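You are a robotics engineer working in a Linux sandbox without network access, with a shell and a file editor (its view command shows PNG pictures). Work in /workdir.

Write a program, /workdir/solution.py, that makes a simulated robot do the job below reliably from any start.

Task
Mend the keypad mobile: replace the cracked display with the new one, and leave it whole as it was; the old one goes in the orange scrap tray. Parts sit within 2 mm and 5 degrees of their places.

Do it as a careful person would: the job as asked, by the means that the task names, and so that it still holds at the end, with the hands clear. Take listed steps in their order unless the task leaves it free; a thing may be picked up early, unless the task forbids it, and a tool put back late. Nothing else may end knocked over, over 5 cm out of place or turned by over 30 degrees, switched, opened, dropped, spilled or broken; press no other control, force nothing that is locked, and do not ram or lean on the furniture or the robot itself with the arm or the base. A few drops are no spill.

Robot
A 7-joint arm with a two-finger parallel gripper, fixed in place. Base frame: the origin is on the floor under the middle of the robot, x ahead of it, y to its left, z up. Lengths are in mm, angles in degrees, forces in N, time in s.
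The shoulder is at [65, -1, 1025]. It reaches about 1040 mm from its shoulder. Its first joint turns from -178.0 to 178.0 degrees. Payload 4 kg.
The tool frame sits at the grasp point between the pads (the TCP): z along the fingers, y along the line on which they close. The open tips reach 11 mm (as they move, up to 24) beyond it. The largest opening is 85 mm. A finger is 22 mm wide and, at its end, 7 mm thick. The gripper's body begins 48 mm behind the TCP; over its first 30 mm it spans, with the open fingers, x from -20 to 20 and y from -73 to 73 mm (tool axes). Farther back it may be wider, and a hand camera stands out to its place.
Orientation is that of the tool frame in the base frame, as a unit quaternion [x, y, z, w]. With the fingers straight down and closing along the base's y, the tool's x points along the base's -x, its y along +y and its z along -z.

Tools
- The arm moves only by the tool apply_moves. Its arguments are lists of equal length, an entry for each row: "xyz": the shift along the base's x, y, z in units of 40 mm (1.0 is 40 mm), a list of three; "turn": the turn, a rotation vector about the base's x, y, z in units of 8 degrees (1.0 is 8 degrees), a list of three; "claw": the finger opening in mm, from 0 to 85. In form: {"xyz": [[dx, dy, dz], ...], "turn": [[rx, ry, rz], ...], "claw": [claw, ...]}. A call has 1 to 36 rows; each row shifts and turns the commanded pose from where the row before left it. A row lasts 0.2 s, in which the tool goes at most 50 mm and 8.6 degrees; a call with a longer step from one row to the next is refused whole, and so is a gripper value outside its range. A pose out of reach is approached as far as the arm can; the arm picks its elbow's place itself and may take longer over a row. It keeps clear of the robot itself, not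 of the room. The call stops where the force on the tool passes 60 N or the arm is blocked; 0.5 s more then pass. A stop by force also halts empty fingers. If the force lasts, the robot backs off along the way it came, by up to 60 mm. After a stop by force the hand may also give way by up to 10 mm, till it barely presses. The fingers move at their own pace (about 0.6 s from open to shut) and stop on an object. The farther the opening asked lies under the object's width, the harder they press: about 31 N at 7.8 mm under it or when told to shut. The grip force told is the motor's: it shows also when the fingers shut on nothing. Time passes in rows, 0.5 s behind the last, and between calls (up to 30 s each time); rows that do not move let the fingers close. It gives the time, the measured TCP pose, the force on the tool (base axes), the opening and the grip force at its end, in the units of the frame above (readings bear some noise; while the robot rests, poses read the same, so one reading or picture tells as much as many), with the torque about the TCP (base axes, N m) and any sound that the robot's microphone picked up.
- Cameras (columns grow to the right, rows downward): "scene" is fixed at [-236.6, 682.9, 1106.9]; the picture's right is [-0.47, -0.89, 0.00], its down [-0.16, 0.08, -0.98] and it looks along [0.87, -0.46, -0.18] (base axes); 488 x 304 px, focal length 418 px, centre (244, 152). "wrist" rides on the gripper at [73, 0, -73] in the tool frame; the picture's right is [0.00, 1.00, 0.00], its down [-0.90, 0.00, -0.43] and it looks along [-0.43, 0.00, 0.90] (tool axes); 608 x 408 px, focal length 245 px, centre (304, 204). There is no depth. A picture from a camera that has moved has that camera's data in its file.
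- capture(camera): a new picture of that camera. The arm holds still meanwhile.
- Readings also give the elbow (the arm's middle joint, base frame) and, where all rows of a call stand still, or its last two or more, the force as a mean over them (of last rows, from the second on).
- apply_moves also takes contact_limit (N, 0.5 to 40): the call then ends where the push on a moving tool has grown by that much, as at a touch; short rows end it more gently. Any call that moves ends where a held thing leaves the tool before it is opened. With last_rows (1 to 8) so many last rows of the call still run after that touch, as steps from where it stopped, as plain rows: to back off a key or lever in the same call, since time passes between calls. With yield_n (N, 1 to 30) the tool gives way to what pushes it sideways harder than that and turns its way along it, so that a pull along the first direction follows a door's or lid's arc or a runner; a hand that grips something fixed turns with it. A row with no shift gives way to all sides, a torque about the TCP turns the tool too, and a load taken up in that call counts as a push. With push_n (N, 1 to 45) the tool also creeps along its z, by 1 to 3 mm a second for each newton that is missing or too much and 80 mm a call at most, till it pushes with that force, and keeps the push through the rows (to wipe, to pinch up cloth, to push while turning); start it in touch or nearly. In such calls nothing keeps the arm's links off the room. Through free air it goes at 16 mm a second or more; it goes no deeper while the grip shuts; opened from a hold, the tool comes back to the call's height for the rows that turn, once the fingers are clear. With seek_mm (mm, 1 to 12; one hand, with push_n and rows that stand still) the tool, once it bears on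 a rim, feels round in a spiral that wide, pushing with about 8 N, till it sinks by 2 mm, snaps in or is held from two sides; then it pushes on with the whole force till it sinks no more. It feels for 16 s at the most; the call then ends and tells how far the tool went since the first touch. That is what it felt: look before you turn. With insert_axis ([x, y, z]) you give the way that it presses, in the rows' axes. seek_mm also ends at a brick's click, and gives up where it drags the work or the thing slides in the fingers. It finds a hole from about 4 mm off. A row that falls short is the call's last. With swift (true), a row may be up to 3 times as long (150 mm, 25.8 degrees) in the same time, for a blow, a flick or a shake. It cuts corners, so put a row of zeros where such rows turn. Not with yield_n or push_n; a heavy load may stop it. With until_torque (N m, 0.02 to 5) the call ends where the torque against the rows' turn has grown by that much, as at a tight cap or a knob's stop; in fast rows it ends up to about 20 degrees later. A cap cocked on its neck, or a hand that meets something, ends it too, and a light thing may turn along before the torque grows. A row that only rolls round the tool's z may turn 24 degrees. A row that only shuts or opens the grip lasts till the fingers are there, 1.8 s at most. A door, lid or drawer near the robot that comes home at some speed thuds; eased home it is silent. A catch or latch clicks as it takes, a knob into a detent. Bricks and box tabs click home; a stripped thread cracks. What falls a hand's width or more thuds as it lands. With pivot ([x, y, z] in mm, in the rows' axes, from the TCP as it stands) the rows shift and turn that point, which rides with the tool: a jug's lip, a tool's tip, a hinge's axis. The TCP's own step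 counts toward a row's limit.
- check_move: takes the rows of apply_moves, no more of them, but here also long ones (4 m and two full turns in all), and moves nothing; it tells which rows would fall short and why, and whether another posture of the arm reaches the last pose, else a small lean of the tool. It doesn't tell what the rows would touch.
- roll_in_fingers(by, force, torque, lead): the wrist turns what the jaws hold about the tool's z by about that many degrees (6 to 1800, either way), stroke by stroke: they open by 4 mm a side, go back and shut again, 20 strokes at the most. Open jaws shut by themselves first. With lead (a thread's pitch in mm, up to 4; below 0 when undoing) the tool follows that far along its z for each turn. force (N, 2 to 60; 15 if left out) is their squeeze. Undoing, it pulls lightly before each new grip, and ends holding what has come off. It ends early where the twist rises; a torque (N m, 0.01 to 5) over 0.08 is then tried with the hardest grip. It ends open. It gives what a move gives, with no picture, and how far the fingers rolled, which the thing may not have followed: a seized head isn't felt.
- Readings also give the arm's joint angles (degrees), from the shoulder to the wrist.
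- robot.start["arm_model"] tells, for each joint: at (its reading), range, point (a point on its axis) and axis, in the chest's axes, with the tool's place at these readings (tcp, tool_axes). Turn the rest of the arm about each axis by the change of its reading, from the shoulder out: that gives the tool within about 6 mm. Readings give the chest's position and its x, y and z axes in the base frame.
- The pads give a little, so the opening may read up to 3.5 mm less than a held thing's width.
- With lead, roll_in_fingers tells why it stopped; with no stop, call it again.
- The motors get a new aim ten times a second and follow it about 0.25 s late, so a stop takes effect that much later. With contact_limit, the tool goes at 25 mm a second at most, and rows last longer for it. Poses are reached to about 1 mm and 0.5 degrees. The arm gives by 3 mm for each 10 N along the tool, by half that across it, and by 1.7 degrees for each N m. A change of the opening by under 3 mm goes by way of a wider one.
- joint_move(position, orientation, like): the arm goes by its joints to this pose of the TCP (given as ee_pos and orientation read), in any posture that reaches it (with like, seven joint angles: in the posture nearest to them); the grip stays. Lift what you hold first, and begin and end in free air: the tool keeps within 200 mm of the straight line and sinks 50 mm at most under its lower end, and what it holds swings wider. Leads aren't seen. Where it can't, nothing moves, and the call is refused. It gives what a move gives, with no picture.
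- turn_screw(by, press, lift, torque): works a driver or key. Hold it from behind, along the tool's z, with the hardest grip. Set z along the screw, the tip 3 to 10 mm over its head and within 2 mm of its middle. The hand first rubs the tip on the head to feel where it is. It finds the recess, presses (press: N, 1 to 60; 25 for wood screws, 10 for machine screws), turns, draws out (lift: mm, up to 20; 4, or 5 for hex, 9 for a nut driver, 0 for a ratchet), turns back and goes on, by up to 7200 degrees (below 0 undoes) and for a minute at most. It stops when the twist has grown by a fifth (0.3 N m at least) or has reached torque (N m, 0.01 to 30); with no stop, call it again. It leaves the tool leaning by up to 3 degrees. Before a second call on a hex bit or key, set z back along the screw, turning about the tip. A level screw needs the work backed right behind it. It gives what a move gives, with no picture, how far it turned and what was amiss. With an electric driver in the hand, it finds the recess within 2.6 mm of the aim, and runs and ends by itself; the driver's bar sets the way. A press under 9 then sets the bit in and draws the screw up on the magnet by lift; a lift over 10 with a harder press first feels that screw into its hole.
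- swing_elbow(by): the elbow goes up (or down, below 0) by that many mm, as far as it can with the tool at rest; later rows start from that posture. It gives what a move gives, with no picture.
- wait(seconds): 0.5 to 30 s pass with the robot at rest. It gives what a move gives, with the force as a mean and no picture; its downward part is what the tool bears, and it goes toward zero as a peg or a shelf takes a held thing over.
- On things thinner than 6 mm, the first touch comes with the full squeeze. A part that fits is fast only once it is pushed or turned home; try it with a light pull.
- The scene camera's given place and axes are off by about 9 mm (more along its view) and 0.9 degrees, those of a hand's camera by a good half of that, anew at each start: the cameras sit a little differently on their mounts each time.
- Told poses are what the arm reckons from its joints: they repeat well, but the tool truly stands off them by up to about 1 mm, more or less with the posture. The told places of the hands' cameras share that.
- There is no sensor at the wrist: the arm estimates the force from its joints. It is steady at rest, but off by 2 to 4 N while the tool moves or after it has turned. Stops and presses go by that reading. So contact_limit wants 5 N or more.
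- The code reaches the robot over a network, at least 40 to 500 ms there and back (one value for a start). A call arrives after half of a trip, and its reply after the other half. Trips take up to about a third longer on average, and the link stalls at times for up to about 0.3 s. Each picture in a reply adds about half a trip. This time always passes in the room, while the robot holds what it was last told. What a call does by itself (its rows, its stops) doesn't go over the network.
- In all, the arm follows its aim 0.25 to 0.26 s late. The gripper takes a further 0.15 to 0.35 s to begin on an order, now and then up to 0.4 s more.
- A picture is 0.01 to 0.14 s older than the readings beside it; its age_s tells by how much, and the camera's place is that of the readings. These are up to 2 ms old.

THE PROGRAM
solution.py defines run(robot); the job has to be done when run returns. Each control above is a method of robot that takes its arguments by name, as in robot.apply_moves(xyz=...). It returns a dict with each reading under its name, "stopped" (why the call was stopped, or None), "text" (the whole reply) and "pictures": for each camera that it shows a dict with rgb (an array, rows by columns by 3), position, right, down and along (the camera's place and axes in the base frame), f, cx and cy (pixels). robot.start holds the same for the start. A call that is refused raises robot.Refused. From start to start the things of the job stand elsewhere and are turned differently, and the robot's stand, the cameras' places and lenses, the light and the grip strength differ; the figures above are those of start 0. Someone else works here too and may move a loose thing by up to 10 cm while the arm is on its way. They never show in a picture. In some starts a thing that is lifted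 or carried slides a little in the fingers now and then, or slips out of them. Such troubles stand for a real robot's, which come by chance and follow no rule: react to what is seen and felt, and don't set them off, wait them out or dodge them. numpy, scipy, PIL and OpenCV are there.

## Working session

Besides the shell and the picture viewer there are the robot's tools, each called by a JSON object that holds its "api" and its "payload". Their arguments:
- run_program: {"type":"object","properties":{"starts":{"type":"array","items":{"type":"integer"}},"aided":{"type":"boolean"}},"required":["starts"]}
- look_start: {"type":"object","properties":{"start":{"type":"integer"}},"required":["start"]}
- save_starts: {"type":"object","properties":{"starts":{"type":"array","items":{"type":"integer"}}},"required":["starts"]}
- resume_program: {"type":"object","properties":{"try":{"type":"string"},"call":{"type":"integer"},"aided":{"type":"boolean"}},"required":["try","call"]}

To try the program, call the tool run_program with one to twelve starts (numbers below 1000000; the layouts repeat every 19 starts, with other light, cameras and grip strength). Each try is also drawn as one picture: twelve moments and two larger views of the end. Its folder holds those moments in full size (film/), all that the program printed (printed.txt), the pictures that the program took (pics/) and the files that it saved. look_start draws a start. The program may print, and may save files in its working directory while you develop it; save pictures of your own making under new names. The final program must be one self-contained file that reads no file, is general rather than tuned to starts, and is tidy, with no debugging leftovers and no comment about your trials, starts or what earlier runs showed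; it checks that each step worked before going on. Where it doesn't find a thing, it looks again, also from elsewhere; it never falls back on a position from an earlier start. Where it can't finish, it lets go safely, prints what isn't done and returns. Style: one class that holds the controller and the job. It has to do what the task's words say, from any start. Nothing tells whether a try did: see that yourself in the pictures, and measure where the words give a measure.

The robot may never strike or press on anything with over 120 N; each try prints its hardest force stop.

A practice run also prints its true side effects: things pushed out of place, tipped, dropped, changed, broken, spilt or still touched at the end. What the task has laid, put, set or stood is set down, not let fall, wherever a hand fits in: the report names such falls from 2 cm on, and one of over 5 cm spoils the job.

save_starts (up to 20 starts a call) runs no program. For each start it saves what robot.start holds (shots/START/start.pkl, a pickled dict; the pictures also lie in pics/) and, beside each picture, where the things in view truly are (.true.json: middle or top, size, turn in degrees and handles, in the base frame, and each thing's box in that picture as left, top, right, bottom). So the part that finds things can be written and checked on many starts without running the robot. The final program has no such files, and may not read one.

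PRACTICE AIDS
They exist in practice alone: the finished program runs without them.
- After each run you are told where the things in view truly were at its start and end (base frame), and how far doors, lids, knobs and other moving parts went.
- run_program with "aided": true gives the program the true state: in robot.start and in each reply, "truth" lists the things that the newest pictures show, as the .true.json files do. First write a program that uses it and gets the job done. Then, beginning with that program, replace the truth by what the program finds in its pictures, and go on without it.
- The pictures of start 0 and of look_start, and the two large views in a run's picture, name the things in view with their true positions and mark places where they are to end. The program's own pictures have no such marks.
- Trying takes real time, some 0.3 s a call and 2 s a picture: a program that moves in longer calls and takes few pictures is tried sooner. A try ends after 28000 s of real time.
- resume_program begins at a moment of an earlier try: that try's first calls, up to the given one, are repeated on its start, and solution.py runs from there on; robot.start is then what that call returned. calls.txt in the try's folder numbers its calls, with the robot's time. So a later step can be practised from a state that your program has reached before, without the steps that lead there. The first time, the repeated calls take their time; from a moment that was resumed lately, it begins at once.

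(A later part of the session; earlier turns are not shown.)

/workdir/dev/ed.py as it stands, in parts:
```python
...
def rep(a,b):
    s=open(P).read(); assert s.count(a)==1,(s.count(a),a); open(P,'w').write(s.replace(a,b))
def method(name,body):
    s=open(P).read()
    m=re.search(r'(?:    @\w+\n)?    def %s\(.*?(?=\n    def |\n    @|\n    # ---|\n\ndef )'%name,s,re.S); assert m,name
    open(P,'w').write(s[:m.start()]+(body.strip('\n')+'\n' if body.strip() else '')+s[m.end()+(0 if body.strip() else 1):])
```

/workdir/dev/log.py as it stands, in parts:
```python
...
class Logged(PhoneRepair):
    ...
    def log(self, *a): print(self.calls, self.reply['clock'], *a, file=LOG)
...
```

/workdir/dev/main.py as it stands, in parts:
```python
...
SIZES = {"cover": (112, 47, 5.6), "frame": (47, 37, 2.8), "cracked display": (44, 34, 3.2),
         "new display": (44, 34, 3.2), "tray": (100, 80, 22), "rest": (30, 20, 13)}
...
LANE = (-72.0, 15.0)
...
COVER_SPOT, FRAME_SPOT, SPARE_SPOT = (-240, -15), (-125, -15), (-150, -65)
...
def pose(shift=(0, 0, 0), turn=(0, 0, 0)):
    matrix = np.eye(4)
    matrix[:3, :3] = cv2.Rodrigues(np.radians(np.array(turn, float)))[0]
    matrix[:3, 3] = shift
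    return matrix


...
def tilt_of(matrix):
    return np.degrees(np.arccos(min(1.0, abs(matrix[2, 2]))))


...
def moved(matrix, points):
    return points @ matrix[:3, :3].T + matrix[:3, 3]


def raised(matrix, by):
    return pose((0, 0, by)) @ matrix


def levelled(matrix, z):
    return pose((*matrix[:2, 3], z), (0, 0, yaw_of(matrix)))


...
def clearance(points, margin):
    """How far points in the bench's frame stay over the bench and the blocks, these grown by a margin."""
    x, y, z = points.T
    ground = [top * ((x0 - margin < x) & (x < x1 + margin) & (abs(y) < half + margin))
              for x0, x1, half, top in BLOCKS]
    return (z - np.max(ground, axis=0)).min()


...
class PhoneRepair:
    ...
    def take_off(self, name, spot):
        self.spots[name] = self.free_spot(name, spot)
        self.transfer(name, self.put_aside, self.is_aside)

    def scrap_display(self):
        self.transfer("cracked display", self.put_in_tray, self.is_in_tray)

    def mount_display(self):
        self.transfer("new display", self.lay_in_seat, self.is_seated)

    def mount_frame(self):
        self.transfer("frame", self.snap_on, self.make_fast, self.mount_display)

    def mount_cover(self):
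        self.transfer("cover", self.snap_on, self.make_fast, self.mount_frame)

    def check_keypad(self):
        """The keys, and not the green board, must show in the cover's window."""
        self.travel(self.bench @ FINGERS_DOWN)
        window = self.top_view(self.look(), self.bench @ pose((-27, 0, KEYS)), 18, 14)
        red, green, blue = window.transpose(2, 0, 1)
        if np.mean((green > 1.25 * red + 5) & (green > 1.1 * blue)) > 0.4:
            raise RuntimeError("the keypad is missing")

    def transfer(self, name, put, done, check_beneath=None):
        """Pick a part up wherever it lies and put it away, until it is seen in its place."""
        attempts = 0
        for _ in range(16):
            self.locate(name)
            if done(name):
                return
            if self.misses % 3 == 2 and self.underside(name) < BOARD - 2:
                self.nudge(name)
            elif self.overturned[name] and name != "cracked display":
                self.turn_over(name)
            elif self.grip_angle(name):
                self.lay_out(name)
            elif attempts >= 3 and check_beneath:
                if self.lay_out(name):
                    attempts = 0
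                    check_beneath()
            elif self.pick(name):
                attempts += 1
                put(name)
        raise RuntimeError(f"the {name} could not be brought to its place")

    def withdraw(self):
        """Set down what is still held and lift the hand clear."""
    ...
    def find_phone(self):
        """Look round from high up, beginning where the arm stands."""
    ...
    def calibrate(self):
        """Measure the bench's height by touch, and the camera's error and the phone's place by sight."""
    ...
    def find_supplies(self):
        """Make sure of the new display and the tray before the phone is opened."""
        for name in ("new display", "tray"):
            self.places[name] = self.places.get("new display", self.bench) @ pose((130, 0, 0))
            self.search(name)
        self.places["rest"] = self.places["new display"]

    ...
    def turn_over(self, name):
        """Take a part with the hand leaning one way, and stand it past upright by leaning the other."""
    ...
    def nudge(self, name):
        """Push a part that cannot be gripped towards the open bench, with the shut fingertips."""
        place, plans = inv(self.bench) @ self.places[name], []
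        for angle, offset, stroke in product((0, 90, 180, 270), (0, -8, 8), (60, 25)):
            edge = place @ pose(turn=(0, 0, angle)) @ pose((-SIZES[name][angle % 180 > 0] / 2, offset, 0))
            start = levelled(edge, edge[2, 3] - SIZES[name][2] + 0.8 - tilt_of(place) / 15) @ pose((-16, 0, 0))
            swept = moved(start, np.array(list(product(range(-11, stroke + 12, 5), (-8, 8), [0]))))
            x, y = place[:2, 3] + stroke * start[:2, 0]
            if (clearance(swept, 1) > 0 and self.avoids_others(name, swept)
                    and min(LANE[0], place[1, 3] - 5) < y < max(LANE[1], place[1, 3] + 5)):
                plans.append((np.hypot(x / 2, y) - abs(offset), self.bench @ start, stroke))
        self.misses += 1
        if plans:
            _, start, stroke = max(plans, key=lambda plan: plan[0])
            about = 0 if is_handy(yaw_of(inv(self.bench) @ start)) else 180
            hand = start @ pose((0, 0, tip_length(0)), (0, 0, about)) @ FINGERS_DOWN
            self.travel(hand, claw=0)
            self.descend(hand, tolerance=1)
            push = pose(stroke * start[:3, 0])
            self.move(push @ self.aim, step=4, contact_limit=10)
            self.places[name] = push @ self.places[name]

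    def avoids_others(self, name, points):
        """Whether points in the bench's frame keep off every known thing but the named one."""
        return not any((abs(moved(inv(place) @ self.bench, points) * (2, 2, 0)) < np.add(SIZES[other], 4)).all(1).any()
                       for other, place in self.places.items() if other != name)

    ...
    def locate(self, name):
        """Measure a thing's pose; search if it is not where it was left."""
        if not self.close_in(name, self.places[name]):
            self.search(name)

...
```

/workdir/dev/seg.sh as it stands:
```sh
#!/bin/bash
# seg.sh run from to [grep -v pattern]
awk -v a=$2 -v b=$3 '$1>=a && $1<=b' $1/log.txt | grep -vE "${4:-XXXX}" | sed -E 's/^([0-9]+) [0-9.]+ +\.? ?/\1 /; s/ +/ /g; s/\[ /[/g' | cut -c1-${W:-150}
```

```bash
cd /workdir && ls runs | tail -8; cat dev/log.py; cat dev/x4.py; cat dev/mkres.py; cat dev/f.sh
```

```text
025_start113
025_start114
025_start115
026_start108
027_start120
027_start121
027_start122
027_start123


# ---- development logging
import pickle, sys, inspect
np.set_printoptions(precision=1, suppress=True, linewidth=220, floatmode='fixed')
LOG = open('log.txt', 'w', buffering=1)
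TN = {'red front cover': 'cover', 'steel screen frame': 'frame', 'cracked display': 'cracked', 'new display': 'new', 'orange scrap tray': 'tray', 'display rest': 'rest', 'black keypad': 'keypad', 'keypad phone': 'phone', 'keypad phone leaflet': 'leaflet'}
def six(T): return np.r_[T[:3, 3], turn_of(T)]
class Logged(PhoneRepair):
    calls = 0; known = {}
    def log(self, *a): print(self.calls, self.reply['clock'], *a, file=LOG)
    def rel(self, T): return None if T is None else six(T if self.bench is None else inv(self.bench) @ T)
    def send(self, shifts, *a, **k):
        ok = super().send(shifts, *a, **k); self.calls += 1; o = self.reply
        who = '/'.join(f.function for f in inspect.stack(0)[1:6][::-1] if f.function not in ('move', '<lambda>', 'w', 'run', 'transfer', 'send'))
        extra = [l[:110] for l in o['text'].split('\n') if l.startswith(('heard', 'out of', 'stopped'))]
        F = np.array(o['wrist_force']) if self.bench is None else self.bench[:3, :3].T @ o['wrist_force']
        if not who.endswith('look') or extra: self.log('   .', who, self.rel(self.tool @ FINGERS_DOWN), 'F', F, 'w', o['width'], o['finger_force'], *extra)
        return ok
    scores = []
    def fit(self, *a):
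        r = super().fit(*a); self.scores = self.scores + [r.score]
        if a[3] is FREE and r.score >= max(self.scores): self.free = self.rel(r.pose)
        return r
    def change_posture(self, *a):
        super().change_posture(*a); self.calls += 1; self.log('posture', self.reply['joint angles'])
    def look(self):
        real = self.robot; me = self
        class Tap:
            apply_moves = staticmethod(real.apply_moves)
            def capture(s, camera):
                o = real.capture(camera=camera); me.calls += 1
                p = dict(o['pictures']['wrist'], ee_pos=me.reply['ee_pos'], orientation=me.reply['orientation'], width=me.reply['width'], truth=o.get('truth'))
                p['state'] = {k: v for k, v in vars(me).items() if k not in ('robot', 'reply')}
                pickle.dump(p, open(f'p_{me.calls:03d}_{inspect.stack(0)[3].function}.pkl', 'wb'))
                for t in o.get('truth') or []:
                    if t['name'] in TN:
                        key = (t['centre'], t['yaw'], t['tilt'])
                        if me.bench is not None and me.places and me.known.get(t['name']) != key:
                            me.known[t['name']] = key
                            me.log('      TRUE', TN[t['name']], me.rel(pose(t['centre']))[:3], 'yaw', t['yaw'] + 45, 'tilt', t['tilt'], t['foot_top_z'])
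                return o
        self.robot = Tap()
        try: return super().look()
        finally: self.robot = real
def wrap(name):
    f = getattr(PhoneRepair, name, None)
    if f is None: return
    def w(self, *a, **k):
        r = f(self, *a, **k)
        r0 = r
        if isinstance(r, list): r = r[0] if r else None
        show = (self.rel(r.pose), r.shape, round(float(getattr(r,'score',0)),2)) if isinstance(r, SimpleNamespace) else self.rel(r) if isinstance(r, np.ndarray) and r.shape == (4, 4) else r
        more = ['in hand', six(inv(FINGERS_DOWN) @ self.in_hand)] if name == 'check_hold' else ['err', np.round(self.camera_error * [1,1,1,1,1,1,100], 2), six(self.bench)] if name == 'adjust' else []
        if name in ('detect', 'check_hold'): more += ['score', np.round(sorted(self.scores)[::-1][:1], 2).tolist(), len(self.scores)]
        if name == 'detect': more += ['free', self.free]
        self.scores = []
        self.log(name.upper(), *[x for x in a if isinstance(x, str)], '->', show, *more)
        return r0
    setattr(Logged, name, w)
for n in 'adjust free_spot detect detect_tray pick check_hold make_fast is_aside is_in_tray nudge plan_grasp lay_out turn_over'.split(): wrap(n)
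Job = Logged
def run(robot):
    Job(robot).run()

import random
class Job(Logged):
    def toss(self, name, u0, u1):
        self.locate(name)
        while not self.pick(name): self.locate(name)
        r = self.rng; u, v, y = r.uniform(u0, u1), r.uniform(-22, 10), r.uniform(-8, 8)
        if self.carry(self.bench @ pose((u, v, 0), (0, 0, y))):
            self.log('DROP', name, abs(round(u)), 'of', round(u), round(v))
            self.grip(self.span + 4); self.let_go()
    def run(self):
        self.rng = random.Random(int(self.robot.start['pictures']['wrist']['rgb'].sum()))
        try:
            self.find_phone(); self.calibrate(); self.find_supplies()
            self.take_off('cover', COVER_SPOT); self.take_off('frame', FRAME_SPOT); self.scrap_display()
            for _ in range(2): self.toss('new display', 10, 75); self.mount_display()
            for _ in range(5): self.toss('frame', -60, 30); self.mount_frame()
            for _ in range(2): self.toss('cover', -70, 10); self.mount_cover()
            self.check_keypad(); print('ALL DONE')
        except RuntimeError as e: print(e)
        self.withdraw()
# mkres.py run call "python statements" : solution.py that resumes with the state of the first picture after the call
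import sys,glob,pickle,base64
r,call,code=sys.argv[1],int(sys.argv[2]),sys.argv[3]
f=[f for f in sorted(glob.glob(f'/workdir/runs/{r}/p_*.pkl')) if int(f.split('/p_')[1][:3])>call][0]
st=base64.b64encode(pickle.dumps(pickle.load(open(f,'rb'))['state'])).decode()
open('/workdir/solution.py','w').write(open('/workdir/dev/main.py').read()+open('/workdir/dev/log.py').read()+f'''
import base64
class Job(Logged):
    def run(self):
        vars(self).update(pickle.loads(base64.b64decode("{st}"))); self.aim = self.tool; self.known = {{}}
        try:
            {code}
        except RuntimeError as e: print(e)
        self.withdraw()
''')
#!/bin/bash
X=${X:-"(travel|rise|look)(/send)? \[.*[0-9]$|descend(/send)? .*[0-9]$|IS_|FREE_SPOT|LAY_OUT|TURN_OVER"}
W=190 /workdir/dev/seg.sh /workdir/runs/$1 $2 $3 "$X" | sed -E 's/\/send//; s/\(array//; s/ score.*//; s/the force on the tool.*/force/; s/approached as far as the arm can//; s/(^[0-9]+ ).*\/([a-z_]+\/[a-z_]+ \[)/\1\2/'; echo
```

```bash
cd /workdir && grep -nE "TRUE cover|nudge|NUDGE|MISS" runs/027_start120/log.txt | tail -50 | cut -c1-200
```

```text
768:820 1190.6 NUDGE cover -> None
771:824 1193.8       TRUE cover [-85.9 -45.3   8.1] yaw -5.0 tilt 8 [800.0, 815.0]
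786:838 1208.1       TRUE cover [-85.2 -46.0  41.1] yaw -5.0 tilt 0 [838.0, 845.0]
789:841 1211.1       TRUE cover [ 0.2  0.2 41.1] yaw 0.0 tilt 0 [838.0, 845.0]
800:852 1223.5       TRUE cover [ 0.2  0.2 27.1] yaw 0.0 tilt 0 [824.0, 830.0]
833:889 1257.8       TRUE cover [  3.9 -37.2  17.1] yaw 6.0 tilt 39 [800.0, 834.0]
852:910 1307.9       TRUE cover [  4.6 -35.1  18.1] yaw 4.0 tilt 42 [800.0, 836.0]
867:924 1337.9       TRUE cover [  4.6 -32.3  18.1] yaw 1.0 tilt 42 [800.0, 836.0]
871:928 1353.6    . nudge/travel [-67.2 -42.4  60.5   0.1   0.4   1.5] F [0.6 1.0 0.3] w 0.0 30.4
872:929 1355.2    . nudge/descend [-67.3 -42.1  35.3  -0.0   0.4   1.5] F [-0.8 -0.1 -0.6] w 0.0 30.5
873:930 1356.0    . nudge/descend [-67.4 -42.2  33.4   0.1   0.4   1.5] F [-1.3 -0.2  0.0] w 0.0 30.1
874:931 1356.8    . nudge/descend [-66.6 -42.4  31.8   0.1   0.4   1.7] F [-2.0 -0.3  0.7] w 0.0 30.7
875:932 1359.9    . mount_cover/nudge [-36.4 -41.3  32.5  -0.3   0.6   1.7] F [-1.2 -0.2  0.6] w 0.0 30.9 stopped in row 12: the force on the tool changed by as much as was asked; the commanded pose n
876:932 1359.9 NUDGE cover -> None
879:936 1363.1       TRUE cover [ 31.4 -30.8  18.1] yaw 6.0 tilt 41 [800.0, 836.0]
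899:958 1411.1       TRUE cover [ 31.4 -30.8  18.1] yaw 7.0 tilt 42 [800.0, 836.0]
915:973 1438.4       TRUE cover [ 32.9 -30.7  18.1] yaw 7.0 tilt 41 [800.0, 836.0]
919:977 1454.7    . nudge/travel [104.2 -23.0  59.1   0.3   0.1   6.6] F [-0.5 -1.2 -0.3] w 0.0 28.2
920:978 1456.1    . nudge/descend [104.3 -22.9  39.5   0.2   0.1   6.6] F [0.1 0.0 0.1] w 0.0 28.1
921:979 1456.9    . nudge/descend [103.6 -24.0  38.5   0.2   0.1   7.0] F [-0.4  0.8  0.2] w 0.0 28.1
922:980 1457.7    . nudge/descend [103.1 -23.8  36.1   0.2   0.1   7.0] F [-1.1  1.1  0.2] w 0.0 28.1
923:981 1459.8    . mount_cover/nudge [ 89.9 -25.9  36.7   0.3  -0.5   6.7] F [ 3.0 -0.3 -0.1] w 0.0 28.0 stopped in row 7: the force on the tool changed by as much as was asked; the commanded pose no
924:981 1459.8 NUDGE cover -> None
927:985 1462.5       TRUE cover [ 22.3 -38.6  17.1] yaw 7.0 tilt 39 [800.0, 834.0]
949:1009 1510.9       TRUE cover [ 23.7 -35.7  17.1] yaw 4.0 tilt 39 [800.0, 834.0]
965:1024 1539.1       TRUE cover [ 23.7 -32.9  18.1] yaw 1.0 tilt 39 [800.0, 837.0]
969:1028 1555.4    . nudge/travel [-49.0 -41.1  59.0  -0.2   0.3   1.1] F [-0.1 -0.1 -0.2] w 0.0 30.4
970:1029 1557.0    . nudge/descend [-48.8 -41.0  35.3  -0.2   0.3   1.1] F [-0.1 -0.6  0.9] w 0.0 30.2
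971:1030 1557.9    . nudge/descend [-48.9 -41.0  35.3  -0.2   0.3   0.5] F [-0.2 -0.8  0.7] w 0.0 30.1
972:1031 1558.7    . nudge/descend [-47.8 -42.0  32.0  -0.2   0.3   0.5] F [-0.7 -1.4  0.0] w 0.0 30.1
973:1032 1560.6    . mount_cover/nudge [-36.5 -42.0  32.3  -0.2   0.7   1.1] F [-1.5  0.9 -0.4] w 0.0 29.7 stopped in row 6: the force on the tool changed by as much as was asked; the commanded pose n
974:1032 1560.6 NUDGE cover -> None
977:1036 1563.7       TRUE cover [ 30.7 -30.0  18.1] yaw 7.0 tilt 42 [800.0, 836.0]
996:1057 1606.4       TRUE cover [ 31.4 -30.8  18.1] yaw 7.0 tilt 42 [800.0, 836.0]
1015:1076 1650.0    . nudge/travel [104.2 -23.2  59.6   0.0  -0.1   7.0] F [-0.3 -1.1 -0.4] w 0.0 30.5
1016:1077 1651.4    . nudge/descend [104.4 -23.7  39.8   0.0  -0.1   7.0] F [-0.4  0.6  0.7] w 0.0 30.6
1017:1078 1652.2    . nudge/descend [103.0 -22.8  39.2   0.0  -0.1   7.0] F [-1.0  1.0  0.7] w 0.0 30.2
1018:1079 1653.0    . nudge/descend [103.3 -22.6  35.6   0.0  -0.1   7.0] F [-1.1  1.8  0.3] w 0.0 30.1
1019:1080 1655.2    . mount_cover/nudge [ 90.2 -24.7  36.6   0.2  -0.4   6.9] F [ 1.8 -1.4  0.4] w 0.0 27.9 stopped in row 7: the force on the tool changed by as much as was asked; the commanded pose 
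1020:1080 1655.2 NUDGE cover -> None
1023:1084 1658.4       TRUE cover [ 21.6 -33.6  18.1] yaw 9.0 tilt 37 [800.0, 837.0]
1042:1105 1702.3       TRUE cover [ 21.6 -33.6  18.1] yaw 11.0 tilt 37 [800.0, 837.0]
1057:1119 1728.7       TRUE cover [ 22.3 -34.3  18.1] yaw 12.0 tilt 36 [800.0, 837.0]
1061:1123 1744.2    . nudge/travel [ 92.9 -27.3  59.5  -0.2   0.2  12.1] F [-1.6 -0.1  1.6] w 0.0 30.4
1062:1124 1745.9    . nudge/descend [ 92.7 -26.7  38.5  -0.2   0.2  12.1] F [-0.6  0.1 -1.2] w 0.0 30.8
1063:1125 1746.7    . nudge/descend [ 93.9 -27.1  37.5  -0.2   0.2  12.6] F [-1.2 -0.2 -1.6] w 0.0 30.8
1064:1126 1747.5    . nudge/descend [ 94.1 -26.2  34.5  -0.2   0.2  12.1] F [-0.7 -0.1 -1.0] w 0.0 30.8
1065:1127 1751.3    . mount_cover/nudge [ 38.8 -38.4  34.7  -0.2  -0.1  11.9] F [ 4.9  1.4 -1.1] w 0.0 30.5
1066:1127 1751.3 NUDGE cover -> None
1069:1131 1754.0       TRUE cover [-32.9 -40.2  16.1] yaw -1.0 tilt 36 [800.0, 832.0]
```

```bash
cd /workdir && dev/f.sh 027_start120 885 975 | cut -c1-170 | head -70
```

```text
885 DROP cover 1 of -1 -16
886 toss/grip [-1.0 -16.7 60.5 -0.3 0.6 2.7] F [1.4 -0.7 -0.5] w 51.3 0.1
889 TRUE cover [3.9 -37.2 17.1] yaw 6.0 tilt 39 [800.0, 834.0]
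892 DETECT cover -> ([4.0, -38.5, 18.9, 38.5, 2.0, 5.4]), 'cover', 0.62)
898 DETECT cover -> ([4.3, -38.7, 18.7, 39.1, 2.1, 5.3]), 'cover', 0.59)
898 MAKE_FAST cover -> False
898 PLAN_GRASP cover -> [5.3 -48.4 37.4 8.1 -167.5 -59.5]
904 mount_cover/pick [4.6 -49.1 36.6 38.8 2.2 5.3] F [0.3 0.4 -0.9] w 54.3 0.0
905 pick/grip [5.1 -48.8 37.0 38.8 2.2 5.3] F [0.8 0.1 -1.0] w 44.3 0.0
906 pick/grip [5.0 -48.9 37.0 38.8 2.2 5.3] F [0.6 0.1 -1.1] w 54.3 0.0
906 PICK cover -> False
910 TRUE cover [4.6 -35.1 18.1] yaw 4.0 tilt 42 [800.0, 836.0]
913 DETECT cover -> ([4.5, -37.2, 19.6, 42.1, 1.6, 3.7]), 'cover', 0.58)
913 MAKE_FAST cover -> False
913 PLAN_GRASP cover -> [5.2 -47.5 37.6 5.6 -166.4 -64.1]
918 mount_cover/pick [5.8 -47.4 37.2 42.0 1.9 3.6] F [0.1 0.9 0.6] w 54.3 0.0
919 pick/grip [5.8 -47.5 37.2 42.0 1.9 3.6] F [-0.2 0.6 0.6] w 44.3 0.0
920 pick/grip [5.7 -47.6 37.2 42.0 1.9 3.6] F [-0.2 1.1 0.4] w 54.3 0.1
920 PICK cover -> False
924 TRUE cover [4.6 -32.3 18.1] yaw 1.0 tilt 42 [800.0, 836.0]
927 DETECT cover -> ([4.8, -34.4, 19.9, 43.0, 0.9, 1.1]), 'cover', 0.55)
927 MAKE_FAST cover -> False
932 mount_cover/nudge [-36.4 -41.3 32.5 -0.3 0.6 1.7] F [-1.2 -0.2 0.6] w 0.0 30.9 stopped in row 12: force
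932 NUDGE cover -> None
936 TRUE cover [31.4 -30.8 18.1] yaw 6.0 tilt 41 [800.0, 836.0]
939 DETECT cover -> ([32.0, -32.3, 20.3, 41.3, 2.9, 6.0]), 'cover', 0.6)
945 DETECT cover -> ([32.0, -32.3, 20.0, 41.2, 2.6, 6.1]), 'cover', 0.58)
945 MAKE_FAST cover -> False
945 PLAN_GRASP cover -> [33.2 -42.4 37.9 9.3 -165.9 -62.4]
952 mount_cover/pick [33.5 -42.2 38.6 41.2 2.5 5.9] F [0.1 -0.4 -0.7] w 54.0 0.0
953 pick/grip [33.5 -42.3 38.5 41.2 2.5 5.9] F [0.4 -0.8 -0.3] w 44.0 0.1
954 pick/grip [33.5 -42.3 38.5 41.2 2.5 5.9] F [0.5 -0.8 -0.5] w 54.0 0.1
954 PICK cover -> False
958 TRUE cover [31.4 -30.8 18.1] yaw 7.0 tilt 42 [800.0, 836.0]
961 DETECT cover -> ([31.7, -32.1, 19.7, 42.5, 2.5, 6.9]), 'cover', 0.59)
961 MAKE_FAST cover -> False
961 PLAN_GRASP cover -> [33.0 -42.5 37.7 10.4 -165.1 -64.4]
967 mount_cover/pick [33.0 -42.6 38.5 42.5 2.4 6.9] F [-0.6 -0.3 0.0] w 54.0 0.0
968 pick/grip [33.0 -42.8 38.6 42.5 2.3 6.4] F [-0.4 -0.3 0.6] w 44.0 0.1
969 pick/grip [32.8 -42.7 37.6 42.5 2.3 6.4] F [-0.6 -0.0 0.1] w 54.0 0.0
969 PICK cover -> False
973 TRUE cover [32.9 -30.7 18.1] yaw 7.0 tilt 41 [800.0, 836.0]
```

```bash
cd /workdir && grep -E "TRUE cover|NUDGE|PICK|/nudge \[" runs/027_start123/log.txt | tail -45 | cut -c1-150; ls runs/027_start120/p_88* runs/027_start120/p_89* runs/027_start120/p_9[0-3]*
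```

```text
548 810.9 PICK frame -> True
595 865.2 PICK frame -> True
612 898.4 PICK frame -> True
662 955.0 PICK frame -> True
678 1003.0 PICK frame -> True
787 1136.7 PICK cover -> True
792 1143.5       TRUE cover [-42.9 -34.4  18.3] yaw -7.0 tilt 42 [800.0, 836.0]
808 1192.5 PICK cover -> False
812 1196.5       TRUE cover [-42.2 -30.8  18.3] yaw -8.0 tilt 42 [800.0, 836.0]
822 1225.0 PICK cover -> False
826 1229.0       TRUE cover [-41.5 -28.7  18.3] yaw -8.0 tilt 43 [800.0, 836.0]
834 1255.3    . mount_cover/nudge [-89.7 -24.7  37.2   0.0   0.0  -8.5] F [-2.5  0.7  0.0] w 0.0 17.5
834 1255.3 NUDGE cover -> None
838 1258.7       TRUE cover [-19.6 -37.9  19.3] yaw -18.0 tilt 38 [800.0, 838.0]
849 1287.7 PICK cover -> False
853 1291.5       TRUE cover [-20.3 -37.2  19.3] yaw -15.0 tilt 39 [800.0, 838.0]
863 1320.4 PICK cover -> False
867 1324.2       TRUE cover [-19.6 -35.1  19.3] yaw -12.0 tilt 39 [800.0, 838.0]
875 1351.8    . mount_cover/nudge [-37.6 -39.5  34.8  -0.0   0.1 -11.5] F [-4.7  2.6 -1.0] w 0.0 16.7
875 1351.8 NUDGE cover -> None
879 1355.2       TRUE cover [ 35.6 -29.5  18.3] yaw 8.0 tilt 41 [800.0, 836.0]
895 1403.4 PICK cover -> False
899 1407.7       TRUE cover [ 35.6 -30.9  18.3] yaw 9.0 tilt 41 [800.0, 835.0]
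910 1435.9 PICK cover -> False
914 1440.1       TRUE cover [ 35.6 -29.5  18.3] yaw 7.0 tilt 42 [800.0, 836.0]
922 1465.7    . mount_cover/nudge [ 89.0 -24.6  37.5  -0.1  -0.4   7.5] F [ 3.1  0.4 -0.1] w 0.0 12.3 stopped in row 7: the force on the tool changed 
922 1465.7 NUDGE cover -> None
926 1469.3       TRUE cover [ 23.6 -34.4  17.3] yaw 9.0 tilt 39 [800.0, 834.0]
943 1513.5 PICK cover -> False
947 1517.5       TRUE cover [ 23.6 -33.0  17.3] yaw 9.0 tilt 40 [800.0, 834.0]
959 1545.7 PICK cover -> False
963 1549.8       TRUE cover [ 24.3 -33.7  17.3] yaw 8.0 tilt 39 [800.0, 834.0]
971 1574.6    . mount_cover/nudge [ 13.7 -44.1  31.8  -0.2   0.2   8.7] F [-2.8 -0.9 -0.2] w 0.0 17.2
971 1574.6 NUDGE cover -> None
975 1577.9       TRUE cover [ 78.0 -22.4  17.3] yaw 15.0 tilt 36 [800.0, 835.0]
988 1606.4 PICK cover -> False
992 1610.4       TRUE cover [ 77.3 -23.1  17.3] yaw 16.0 tilt 39 [800.0, 834.0]
1003 1637.7 PICK cover -> False
1007 1641.7       TRUE cover [ 75.9 -20.3  18.3] yaw 18.0 tilt 34 [800.0, 836.0]
1015 1666.5    . mount_cover/nudge [ 72.9 -12.3  49.6   0.0   0.3 -73.3] F [-0.6 -0.4  0.3] w 0.0 16.4
1015 1666.5 NUDGE cover -> None
1019 1671.7       TRUE cover [ 78.0 -35.1   7.3] yaw 27.0 tilt 10 [800.0, 814.0]
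1037 1691.9 PICK cover -> True
1039 1692.9       TRUE cover [ 78.7 -35.9  38.3] yaw 27.0 tilt 1 [834.0, 842.0]
1042 1696.3       TRUE cover [ 1.0  1.0 39.3] yaw 0.0 tilt 1 [835.0, 842.0]
runs/027_start120/p_889_inspect.pkl
runs/027_start120/p_892_inspect.pkl
runs/027_start120/p_895_inspect.pkl
runs/027_start120/p_898_inspect.pkl
runs/027_start120/p_910_inspect.pkl
runs/027_start120/p_913_inspect.pkl
runs/027_start120/p_924_inspect.pkl
runs/027_start120/p_927_inspect.pkl
runs/027_start120/p_936_inspect.pkl
runs/027_start120/p_939_inspect.pkl
```

```bash
cd /workdir/dev && cp main.py main_v8.py && cat ed.py && cat > e.py <<'EOF'
from ed import *
rep('''        for _ in range(16):
            self.locate(name)
            if done(name):''','''        for _ in range(25):
            self.locate(name)
            if done(name):''')
rep('''        for angle, offset, stroke in product((0, 90, 180, 270), (0, -8, 8), (60, 25)):
            edge = place @ pose(turn=(0, 0, angle)) @ pose((-SIZES[name][angle % 180 > 0] / 2, offset, 0))
            start = levelled(edge, edge[2, 3] - SIZES[name][2] + 0.8 - tilt_of(place) / 15) @ pose((-16, 0, 0))
            swept = moved(start, np.array(list(product(range(-11, stroke + 12, 5), (-8, 8), [0]))))
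            x, y = place[:2, 3] + stroke * start[:2, 0]
            if (clearance(swept, 1) > 0 and self.avoids_others(name, swept)
                    and min(LANE[0], place[1, 3] - 5) < y < max(LANE[1], place[1, 3] + 5)):
                plans.append((np.hypot(x / 2, y) - abs(offset), self.bench @ start, stroke))
''','''        for angle, share, stroke in product((0, 90, 180, 270), (0, -0.1, 0.1, -0.2, 0.2), (60, 25)):
            length, width, thickness = abs(moved(pose(turn=(0, 0, angle)), np.array(SIZES[name])))
            edge = place @ pose(turn=(0, 0, angle)) @ pose((-length / 2, share * width, 0))
            start = levelled(edge, edge[2, 3] - thickness + 0.8 - tilt_of(place) / 15) @ pose((-16, 0, 0))
            swept = moved(start, np.array(list(product(range(-11, stroke + 12, 5), (-8, 8), [0]))))
            lift = max(0, 0.8 - self.headroom(name, swept))
            x, y = place[:2, 3] + stroke * start[:2, 0]
            if lift < 0.8 + tilt_of(place) / 10 and min(LANE[0], place[1, 3] - 5) < y < max(LANE[1], place[1, 3] + 5):
                plans.append((np.hypot(x / 2, y) - 40 * abs(share) - lift, self.bench @ raised(start, lift), stroke))
''')
method('avoids_others','''    def headroom(self, name, points):
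        """How far points in the bench's frame stay over everything known but the named part."""
        gaps = [clearance(points, 1)]
        for other in self.places.keys() - {name}:
            x, y, z = moved(inv(self.places[other]) @ self.bench, points).T
            gaps += list(z[(abs(x) < SIZES[other][0] / 2 + 2) & (abs(y) < SIZES[other][1] / 2 + 2)])
        return min(gaps)
''')
EOF
python e.py && grep -n "def headroom" -A 12 main.py && sed -n 884,890p ../runs/027_start120/calls.txt | cut -c1-150; sed -n 786,792p ../runs/027_start123/calls.txt | cut -c1-150
```

```text
import re
P='/workdir/dev/main.py'
def rep(a,b):
    s=open(P).read(); assert s.count(a)==1,(s.count(a),a); open(P,'w').write(s.replace(a,b))
def method(name,body):
    s=open(P).read()
    m=re.search(r'(?:    @\w+\n)?    def %s\(.*?(?=\n    def |\n    @|\n    # ---|\n\ndef )'%name,s,re.S); assert m,name
    open(P,'w').write(s[:m.start()]+(body.strip('\n')+'\n' if body.strip() else '')+s[m.end()+(0 if body.strip() else 1):])
591:    def headroom(self, name, points):
592-        """How far points in the bench's frame stay over everything known but the named part."""
593-        gaps = [clearance(points, 1)]
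594-        for other in self.places.keys() - {name}:
595-            x, y, z = moved(inv(self.places[other]) @ self.bench, points).T
596-            gaps += list(z[(abs(x) < SIZES[other][0] / 2 + 2) & (abs(y) < SIZES[other][1] / 2 + 2)])
597-        return min(gaps)
598-
599-    # ------------------------------------------------------------ finding things
600-
601-    def locate(self, name):
602-        """Measure a thing's pose; search if it is not where it was left."""
603-        if not self.close_in(name, self.places[name]):
884 1253.4 s apply_moves
885 1254.3 s apply_moves
886 1255.7 s apply_moves
887 1257.0 s apply_moves
888 1257.8 s apply_moves
889 1258.0 s capture
890 1258.9 s apply_moves
786 1135.7 s apply_moves
787 1136.7 s apply_moves
788 1139.7 s apply_moves
789 1141.1 s apply_moves
790 1142.6 s apply_moves
791 1143.5 s apply_moves
792 1143.8 s capture
```

```bash
cd /workdir && python dev/mkres.py 027_start120 886 'self.mount_cover(); self.check_keypad(); print("OK")'
```

```text
(no output)
```

{"api": "resume_program", "payload": {"try": "027_start120", "call": 886, "aided": true}}

```text
start 120: the program ran to its end; ended at 1525 s after 178 calls; force stops 0; side effects: none; picture: runs/028_start120/film.png
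truly, at the start (base frame, mm): new display middle [510.0, 180.0, 815.0], turned -41.0 degrees; keypad phone middle [435.0, 322.0, 821.0], turned -45.0 degrees; black keypad middle [416.0, 341.0, 827.0], turned -45.0 degrees; red front cover middle [435.0, 322.0, 827.0], turned -45.0 degrees; cracked display middle [453.0, 303.0, 826.0], turned -45.0 degrees; scrap top [643.0, 106.0, 804.0], turned -45.0 degrees; keypad phone leaflet middle [555.0, 417.0, 933.0], turned -45.0 degrees; display rest middle [510.0, 180.0, 806.0], turned -41.0 degrees
truly, at the end (base frame, mm): new display middle [453.0, 303.0, 826.0], turned -45.0 degrees; keypad phone middle [435.0, 322.0, 821.0], turned -45.0 degrees; black keypad middle [416.0, 341.0, 827.0], turned -44.0 degrees; red front cover middle [435.0, 322.0, 827.0], turned -45.0 degrees; cracked display middle [642.0, 108.0, 806.0], turned -45.0 degrees; scrap top [643.0, 106.0, 804.0], turned -45.0 degrees; keypad phone leaflet middle [555.0, 417.0, 933.0], turned -45.0 degrees; display rest middle [510.0, 180.0, 806.0], turned -41.0 degrees; orange scrap tray middle [643.0, 106.0, 811.0], turned -45.0 degrees; screen warmer middle [714.0, 559.0, 839.0], turned 135.0 degrees; warmer plug middle [792.0, 269.0, 844.0], turned 135.0 degrees; warmer cord middle [824.0, 370.0, 817.0]
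OK
```

```bash
cd /workdir && grep -E "TRUE (cover|keypad|frame)|NUDGE|PICK|/nudge \[|MAKE_FAST.*True|heard" runs/028_start120/log.txt | cut -c1-170;  python dev/mkres.py 027_start123 789 'self.mount_cover(); self.check_keypad(); print("OK")'
```

```text
892 1257.9       TRUE keypad [-26.7   0.1  27.1] yaw 1.0 tilt 0 [824.0, 831.0]
892 1257.9       TRUE frame [26.4 -0.4 27.1] yaw 0.0 tilt 0 [825.0, 828.0]
892 1257.9       TRUE cover [  3.9 -37.2  17.1] yaw 6.0 tilt 39 [800.0, 834.0]
908 1295.7 PICK cover -> False
912 1299.3       TRUE cover [  4.6 -35.1  18.1] yaw 4.0 tilt 42 [800.0, 836.0]
922 1320.7 PICK cover -> False
926 1324.4       TRUE cover [  5.3 -33.0  18.1] yaw 1.0 tilt 42 [800.0, 836.0]
934 1343.9    . mount_cover/nudge [  5.3 -26.5  53.2  -0.2  -0.2 -89.0] F [ 0.7 -0.6 -0.4] w 0.0 26.9
934 1343.9 NUDGE cover -> None
938 1348.5       TRUE cover [ 12.4 -55.6  13.1] yaw 14.0 tilt 26 [800.0, 826.0]
948 1370.2 PICK cover -> False
952 1373.3       TRUE cover [ 12.4 -54.2  13.1] yaw 12.0 tilt 26 [800.0, 826.0]
962 1396.4 PICK cover -> False
966 1399.6       TRUE cover [ 13.9 -57.0   8.1] yaw 9.0 tilt 9 [800.0, 816.0]
974 1410.3    . mount_cover/nudge [ 25.5 -54.2  30.5  -0.0   0.1   9.0] F [-0.6 -0.4  0.0] w 0.0 28.3
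974 1410.3 NUDGE cover -> None
978 1413.5       TRUE cover [-34.9 -70.6   3.1] yaw 9.0 tilt 0 [800.0, 806.0]
992 1438.5 PICK cover -> False
1004 1451.1 PICK cover -> False
1016 1463.6    . mount_cover/nudge [ 11.5 -62.3  25.4   0.3  -0.0   9.0] F [ 0.5 -0.2  0.5] w 0.0 30.4
1016 1463.6 NUDGE cover -> None
1020 1467.0       TRUE cover [-54.7 -73.5   3.1] yaw 9.0 tilt 0 [800.0, 806.0]
1032 1492.2 PICK cover -> True
1034 1493.0       TRUE cover [-54.7 -73.5  38.1] yaw 8.0 tilt 1 [835.0, 842.0]
1037 1495.9       TRUE cover [ 0.2  0.2 39.1] yaw 0.0 tilt 1 [835.0, 842.0]
1041 1500.8    . mount_cover/snap_on [-0.9  0.1 47.4  0.4 -0.2  0.5] F [ 0.3 -2.0  4.0] w 47.2 14.7 heard: snap
1047 1507.1       TRUE cover [ 0.2  0.2 27.1] yaw 0.0 tilt 0 [824.0, 830.0]
1063 1521.5 MAKE_FAST cover -> True
```

{"api": "resume_program", "payload": {"try": "027_start123", "call": 789, "aided": true}}

```text
start 123: the program ran to its end; ended at 1520 s after 191 calls; force stops 0; side effects: none; picture: runs/029_start123/film.png
truly, at the start (base frame, mm): new display middle [449.0, 253.0, 815.0], turned -34.0 degrees; keypad phone middle [364.0, 392.0, 821.0], turned -45.0 degrees; black keypad middle [345.0, 412.0, 827.0], turned -45.0 degrees; red front cover middle [364.0, 392.0, 827.0], turned -45.0 degrees; cracked display middle [383.0, 374.0, 826.0], turned -45.0 degrees; scrap top [573.0, 177.0, 804.0], turned -45.0 degrees; keypad phone leaflet middle [476.0, 505.0, 933.0], turned -45.0 degrees; display rest middle [449.0, 253.0, 806.0], turned -34.0 degrees
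truly, at the end (base frame, mm): new display middle [382.0, 374.0, 826.0], turned -45.0 degrees; keypad phone middle [364.0, 392.0, 821.0], turned -45.0 degrees; black keypad middle [345.0, 412.0, 827.0], turned -45.0 degrees; steel screen frame middle [383.0, 374.0, 827.0], turned -45.0 degrees; red front cover middle [364.0, 392.0, 827.0], turned -45.0 degrees; cracked display middle [572.0, 178.0, 806.0], turned -45.0 degrees; scrap top [572.0, 176.0, 804.0], turned -45.0 degrees; keypad phone leaflet middle [476.0, 505.0, 933.0], turned -45.0 degrees; display rest middle [449.0, 253.0, 806.0], turned -34.0 degrees; orange scrap tray middle [572.0, 176.0, 811.0], turned -45.0 degrees
truly, parts that move: glass cleaner trigger turns from 0 (shut) to 20 (open) degrees: -0 at the start, -0 to -0 on the way, -0 at the end
OK
```

```bash
cd /workdir && grep -E "TRUE (cover|keypad|frame)|NUDGE|PICK|/nudge \[|MAKE_FAST.*True|heard" runs/029_start123/log.txt | cut -c1-170
```

```text
795 1143.6       TRUE keypad [-27.3   1.0  27.3] yaw 0.0 tilt 0 [824.0, 831.0]
795 1143.6       TRUE frame [26.4  1.0 27.3] yaw 0.0 tilt 0 [825.0, 828.0]
795 1143.6       TRUE cover [-42.9 -34.4  18.3] yaw -7.0 tilt 42 [800.0, 836.0]
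811 1186.5 PICK cover -> False
815 1190.5       TRUE cover [-42.9 -31.5  18.3] yaw -7.0 tilt 42 [800.0, 836.0]
827 1217.5 PICK cover -> False
831 1221.7       TRUE cover [-41.5 -28.7  18.3] yaw -8.0 tilt 42 [800.0, 836.0]
839 1245.0    . mount_cover/nudge [-41.6 -22.9  57.4  -0.0  -0.0 -98.8] F [1.4 0.4 0.6] w 0.0 17.1
839 1245.0 NUDGE cover -> None
843 1250.2       TRUE cover [-44.3 -40.0  15.3] yaw -6.0 tilt 34 [800.0, 831.0]
859 1294.4 PICK cover -> False
863 1298.2       TRUE cover [-44.3 -40.0  15.3] yaw -3.0 tilt 34 [800.0, 831.0]
873 1322.7 PICK cover -> False
877 1326.5       TRUE cover [-45.0 -40.7  15.3] yaw -2.0 tilt 33 [800.0, 831.0]
885 1350.9    . mount_cover/nudge [-32.9 -43.2  34.4   0.3  -0.2  -2.2] F [ 2.0 -1.2 -0.4] w 0.0 17.0
885 1350.9 NUDGE cover -> None
889 1354.6       TRUE cover [-100.2  -36.4   15.3] yaw -5.0 tilt 32 [800.0, 830.0]
899 1382.8 PICK cover -> False
903 1386.4       TRUE cover [-99.5 -34.3  15.3] yaw -6.0 tilt 32 [800.0, 830.0]
914 1414.2 PICK cover -> False
918 1418.0       TRUE cover [-99.5 -32.9  15.3] yaw -7.0 tilt 32 [800.0, 830.0]
926 1443.2    . mount_cover/nudge [-88.2 -37.2  34.1   0.2   0.2  -7.0] F [-0.3 -0.1 -0.9] w 0.0 14.2
926 1443.2 NUDGE cover -> None
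930 1446.4       TRUE cover [-136.9  -27.9    3.3] yaw -8.0 tilt 0 [800.0, 806.0]
949 1481.1 PICK cover -> True
951 1482.1       TRUE cover [-136.9  -26.5   40.3] yaw -8.0 tilt 0 [837.0, 843.0]
954 1486.0       TRUE cover [-0.4  1.0 39.3] yaw 0.0 tilt 0 [836.0, 843.0]
958 1491.9    . mount_cover/snap_on [ 0.5  0.5 46.1  0.3 -0.0 -0.1] F [ 0.8 -1.0  3.8] w 46.8 11.8 heard: snap
964 1498.9       TRUE cover [ 0.3  0.3 27.3] yaw 0.0 tilt 0 [824.0, 830.0]
979 1515.8 MAKE_FAST cover -> True
```

```bash
cd /workdir && cat dev/x1.py; cat dev/x2.py; grep -l "TURN_OVER" runs/02[0-9]*/log.txt
```

```text
class Job(Logged):
    def run(self):
        self.find_phone(); self.calibrate(); self.find_supplies()
        for name in ('new display', 'cover'):
            self.locate(name)
            self.turn_over(name)
            self.locate(name)
            self.turn_over(name)
            self.log(self.reply['joint angles'])
            self.inspect(name, self.spots[name], HOVER, 30)
            self.inspect(name, self.spots[name], SURVEY, 30)
        self.withdraw()

import random
class Job(Logged):
    dropped = set(); P = 1.0; rng = None; count = 0
    def transfer(self, *a):
        self.count += 1
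        return super().transfer(*a)
    def send(self, shifts, turn=(0, 0, 0), **options):
        self.rng = self.rng or random.Random(int(self.robot.start['pictures']['wrist']['rgb'].sum()))
        far = norm(np.sum(shifts, 0)[:2])
        if self.held and far > 90 and self.count not in self.dropped:
            self.dropped = self.dropped | {self.count}
            if self.rng.random() < self.P:
                n = len(shifts); f = self.rng.uniform(0.08, 0.85)
                self.log('DROP', self.held, round(f * far), 'of', round(far))
                s = np.array(shifts[0]); k = f * n; t = np.array(turn, float)
                w = [k / int(k + 1)] * int(k + 1) + [0] * 5
                c = [self.claw] * (len(w) - 6) + [self.span + 3] * 3 + [self.claw] * 3
                self.reply = self.robot.apply_moves(xyz=[(x * s / 40).tolist() for x in w], turn=[(x * t / 8).tolist() for x in w], claw=[float(x) for x in c]); self.calls += 1
                super().send([s] * min(3, int(n - k) + 1), t * 0)
                self.aim = self.tool
                return False
        return super().send(shifts, turn, **options)
```

```bash
cd /workdir && cat > dev/x1.py <<'EOF'

class Job(Logged):
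    def flip(self, name):
        for _ in range(4):
            self.locate(name)
            if self.overturned[name]: break
            self.turn_over(name)
        self.log('FLIPPED', name, self.overturned[name], self.reply['joint angles'])
    def run(self):
        try:
            self.find_phone(); self.calibrate(); self.find_supplies()
            self.take_off('cover', COVER_SPOT); self.take_off('frame', FRAME_SPOT); self.scrap_display()
            self.flip('new display'); self.mount_display()
            self.flip('frame'); self.mount_frame()
            self.flip('cover'); self.mount_cover()
            self.check_keypad(); print('ALL DONE')
        except RuntimeError as e: print(e)
        self.withdraw()
EOF
cat dev/main.py dev/log.py dev/x1.py > solution.py
```

```text
(no output)
```

{"api": "run_program", "payload": {"starts": [130,131,132], "aided": true}}

```text
start 130: the program ran to its end; ended at 1959 s after 1286 calls; force stops 0; side effects: none; picture: runs/030_start130/film.png
truly, at the start (base frame, mm): new display middle [412.0, 378.0, 815.0], turned -72.0 degrees; keypad phone middle [329.0, 499.0, 821.0], turned -45.0 degrees; black keypad middle [310.0, 518.0, 827.0], turned -45.0 degrees; red front cover middle [329.0, 499.0, 827.0], turned -45.0 degrees; cracked display middle [347.0, 480.0, 826.0], turned -45.0 degrees; scrap top [537.0, 283.0, 804.0], turned -45.0 degrees; display rest middle [412.0, 378.0, 806.0], turned -72.0 degrees; keypad phone leaflet middle [426.0, 614.0, 933.0], turned -45.0 degrees
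truly, at the end (base frame, mm): new display middle [347.0, 480.0, 826.0], turned -45.0 degrees; keypad phone middle [329.0, 499.0, 821.0], turned -45.0 degrees; black keypad middle [310.0, 518.0, 827.0], turned -45.0 degrees; red front cover middle [329.0, 499.0, 827.0], turned -45.0 degrees; cracked display middle [536.0, 285.0, 806.0], turned -45.0 degrees; scrap top [537.0, 283.0, 804.0], turned -45.0 degrees; keypad phone leaflet middle [432.0, 618.0, 933.0], turned -46.0 degrees; display rest middle [412.0, 378.0, 806.0], turned -72.0 degrees; orange scrap tray middle [537.0, 283.0, 811.0], turned -45.0 degrees; screen warmer middle [608.0, 735.0, 839.0], turned 135.0 degrees; warmer plug middle [686.0, 445.0, 844.0], turned 135.0 degrees; warmer cord middle [718.0, 547.0, 817.0]
ALL DONE

start 131: the program ran to its end; ended at 1851 s after 1280 calls; force stops 0; side effects: none; picture: runs/030_start131/film.png
truly, at the start (base frame, mm): new display middle [637.0, 261.0, 815.0], turned -43.0 degrees; keypad phone middle [541.0, 428.0, 821.0], turned -45.0 degrees; black keypad middle [522.0, 447.0, 827.0], turned -45.0 degrees; red front cover middle [541.0, 428.0, 827.0], turned -45.0 degrees; cracked display middle [559.0, 409.0, 826.0], turned -45.0 degrees; scrap top [750.0, 212.0, 804.0], turned -45.0 degrees
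truly, at the end (base frame, mm): new display middle [559.0, 409.0, 826.0], turned -45.0 degrees; keypad phone middle [541.0, 428.0, 821.0], turned -45.0 degrees; black keypad middle [522.0, 447.0, 827.0], turned -45.0 degrees; steel screen frame middle [559.0, 409.0, 827.0], turned -45.0 degrees; red front cover middle [302.0, 586.0, 803.0], turned -21.0 degrees; cracked display middle [749.0, 215.0, 806.0], turned -45.0 degrees; scrap top [751.0, 214.0, 804.0], turned -45.0 degrees; keypad phone leaflet middle [657.0, 542.0, 933.0], turned -46.0 degrees; scrap screen middle [371.0, 887.0, 817.0], turned -132.0 degrees; scrap screen middle [368.0, 890.0, 820.0], turned -136.0 degrees; scrap phone middle [368.0, 890.0, 812.0], turned -138.0 degrees; scrap phone middle [371.0, 887.0, 804.0], turned -134.0 degrees
the cover could not be brought to its place

start 132: the program ran to its end; ended at 1938 s after 1169 calls; force stops 0; side effects: none; picture: runs/030_start132/film.png
truly, at the start (base frame, mm): new display middle [540.0, 389.0, 815.0], turned -28.0 degrees; keypad phone middle [435.0, 534.0, 821.0], turned -45.0 degrees; black keypad middle [416.0, 553.0, 827.0], turned -45.0 degrees; red front cover middle [435.0, 534.0, 827.0], turned -45.0 degrees; cracked display middle [453.0, 515.0, 826.0], turned -45.0 degrees; scrap top [643.0, 318.0, 804.0], turned -45.0 degrees
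truly, at the end (base frame, mm): new display middle [453.0, 515.0, 826.0], turned -45.0 degrees; keypad phone middle [435.0, 534.0, 821.0], turned -45.0 degrees; black keypad middle [416.0, 553.0, 827.0], turned -45.0 degrees; steel screen frame middle [453.0, 515.0, 827.0], turned -45.0 degrees; cracked display middle [644.0, 321.0, 806.0], turned -45.0 degrees; scrap top [646.0, 320.0, 804.0], turned -45.0 degrees; keypad phone leaflet middle [535.0, 653.0, 933.0], turned -46.0 degrees; display rest middle [540.0, 389.0, 806.0], turned -28.0 degrees; orange scrap tray middle [646.0, 320.0, 811.0], turned -45.0 degrees
truly, parts that move: glass cleaner trigger turns from 0 (shut) to 20 (open) degrees: -0 at the start, -0 to -0 on the way, -0 at the end
the frame could not be brought to its place
```

```bash
cd /workdir && for s in 131 132; do echo == $s; grep -E "FLIPPED" runs/030_start$s/log.txt | cut -c1-170; done; grep -E "TRUE cover|NUDGE|PICK cover|DETECT cover|TURN_OVER cover|FREE_SPOT cover" runs/030_start131/log.txt | sed -E 's/\(array//; s/ score.*//' | sed -n 8,45p | cut -c1-130
```

```text
== 131
229 307.4 FLIPPED new display True [55.2, 46.8, -0.4, 70.6, 0.2, 62.6, 104.3]
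436 597.6 FLIPPED frame True [54.9, 46.7, -0.8, 70.7, 0.7, 62.6, 104.4]
605 836.6 FLIPPED cover True [59.6, 48.8, 2.0, 66.3, -1.5, 65.0, 77.2]
== 132
216 291.9 FLIPPED new display True [69.5, 52.8, 1.9, 57.7, -1.9, 69.5, 92.0]
393 523.5 FLIPPED frame True [72.1, 52.7, 7.7, 58.2, -6.4, 69.4, 94.4]
547 750.0 DETECT cover -> ([-240.0,  -14.8,    5.7,    0.2,    0.0,    0.5]), 'cover', 0.96)
550 753.0 FREE_SPOT cover -> [-150.0  -46.0    0.0    0.0    0.0    0.0]
563 770.0 PICK cover -> True
570 781.5 TURN_OVER cover -> None
574 784.9       TRUE cover [-149.3  -46.5    3.3] yaw -28.0 tilt 0 [800.0, 806.0]
577 787.2 DETECT cover -> ([-149.6,  -46.9,    6.0,   -0.4,    0.1,  -27.6]), 'cover', 0.91)
586 801.1 PICK cover -> True
593 813.8 TURN_OVER cover -> None
596 816.9       TRUE cover [-180.4  -57.8    3.3] yaw 205.0 tilt 180 [800.0, 806.0]
599 819.4 DETECT cover -> ([-180.4,  -59.0,    6.7,   -0.5,   -0.8, -155.4]), "cover's back", 0.93)
605 836.6 DETECT cover -> ([-180.6,  -58.9,    6.2,    0.6,   -1.8, -155.4]), "cover's back", 0.9)
611 841.5 DETECT cover -> ([-180.8,  -58.7,    6.4,    0.1,   -1.3, -155.4]), "cover's back", 0.92)
614 844.3 FREE_SPOT cover -> [-257.0   15.0    0.0    0.0    0.0    0.0]
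623 857.2 PICK cover -> True
630 868.6 TURN_OVER cover -> None
634 872.3       TRUE cover [-256.7   15.9    3.3] yaw 152.0 tilt 180 [800.0, 806.0]
637 874.8 DETECT cover -> ([-256.6,   15.2,    6.3,   -0.5,   -1.7,  152.5]), "cover's back", 0.89)
646 889.1 PICK cover -> True
653 901.2 TURN_OVER cover -> None
656 904.3       TRUE cover [-157.7   32.7    3.3] yaw 181.0 tilt 180 [800.0, 806.0]
659 906.8 DETECT cover -> ([-159.8,   31.9,    6.8,   -0.4,    0.7, -178.8]), "cover's back", 0.77)
665 922.2 DETECT cover -> ([-158.5,   32.3,    6.5,   -0.7,    0.3, -178.9]), "cover's back", 0.89)
668 925.2 FREE_SPOT cover -> [-151.0  -46.0    0.0    0.0    0.0    0.0]
680 941.3 PICK cover -> True
687 952.5 TURN_OVER cover -> None
691 955.9       TRUE cover [-151.4  -45.8    3.3] yaw 152.0 tilt 180 [800.0, 806.0]
694 958.3 DETECT cover -> ([-151.0,  -46.6,    6.4,   -0.4,   -1.4,  152.3]), "cover's back", 0.89)
703 972.8 PICK cover -> True
708 982.4 TURN_OVER cover -> None
711 986.8       TRUE cover [-70.7 -11.9  20.3] yaw 200.0 tilt 162 [800.0, 839.0]
714 989.2 DETECT cover -> ([ -72.2,  -12.8,   22.7,   24.4,    4.3, -158.3]), "cover's back", 0.75)
720 1006.6 DETECT cover -> ([ -71.9,  -12.3,   22.9,   24.0,    3.4, -158.5]), "cover's back", 0.84)
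723 1009.7 FREE_SPOT cover -> [-199.0  -46.0    0.0    0.0    0.0    0.0]
734 1024.1 PICK cover -> True
741 1035.5 TURN_OVER cover -> None
745 1039.0       TRUE cover [-198.8  -46.4    3.3] yaw 152.0 tilt 180 [800.0, 806.0]
748 1041.4 DETECT cover -> ([-198.8,  -46.7,    6.1,   -0.9,   -2.3,  152.1]), "cover's back", 0.89)
757 1055.7 PICK cover -> True
```

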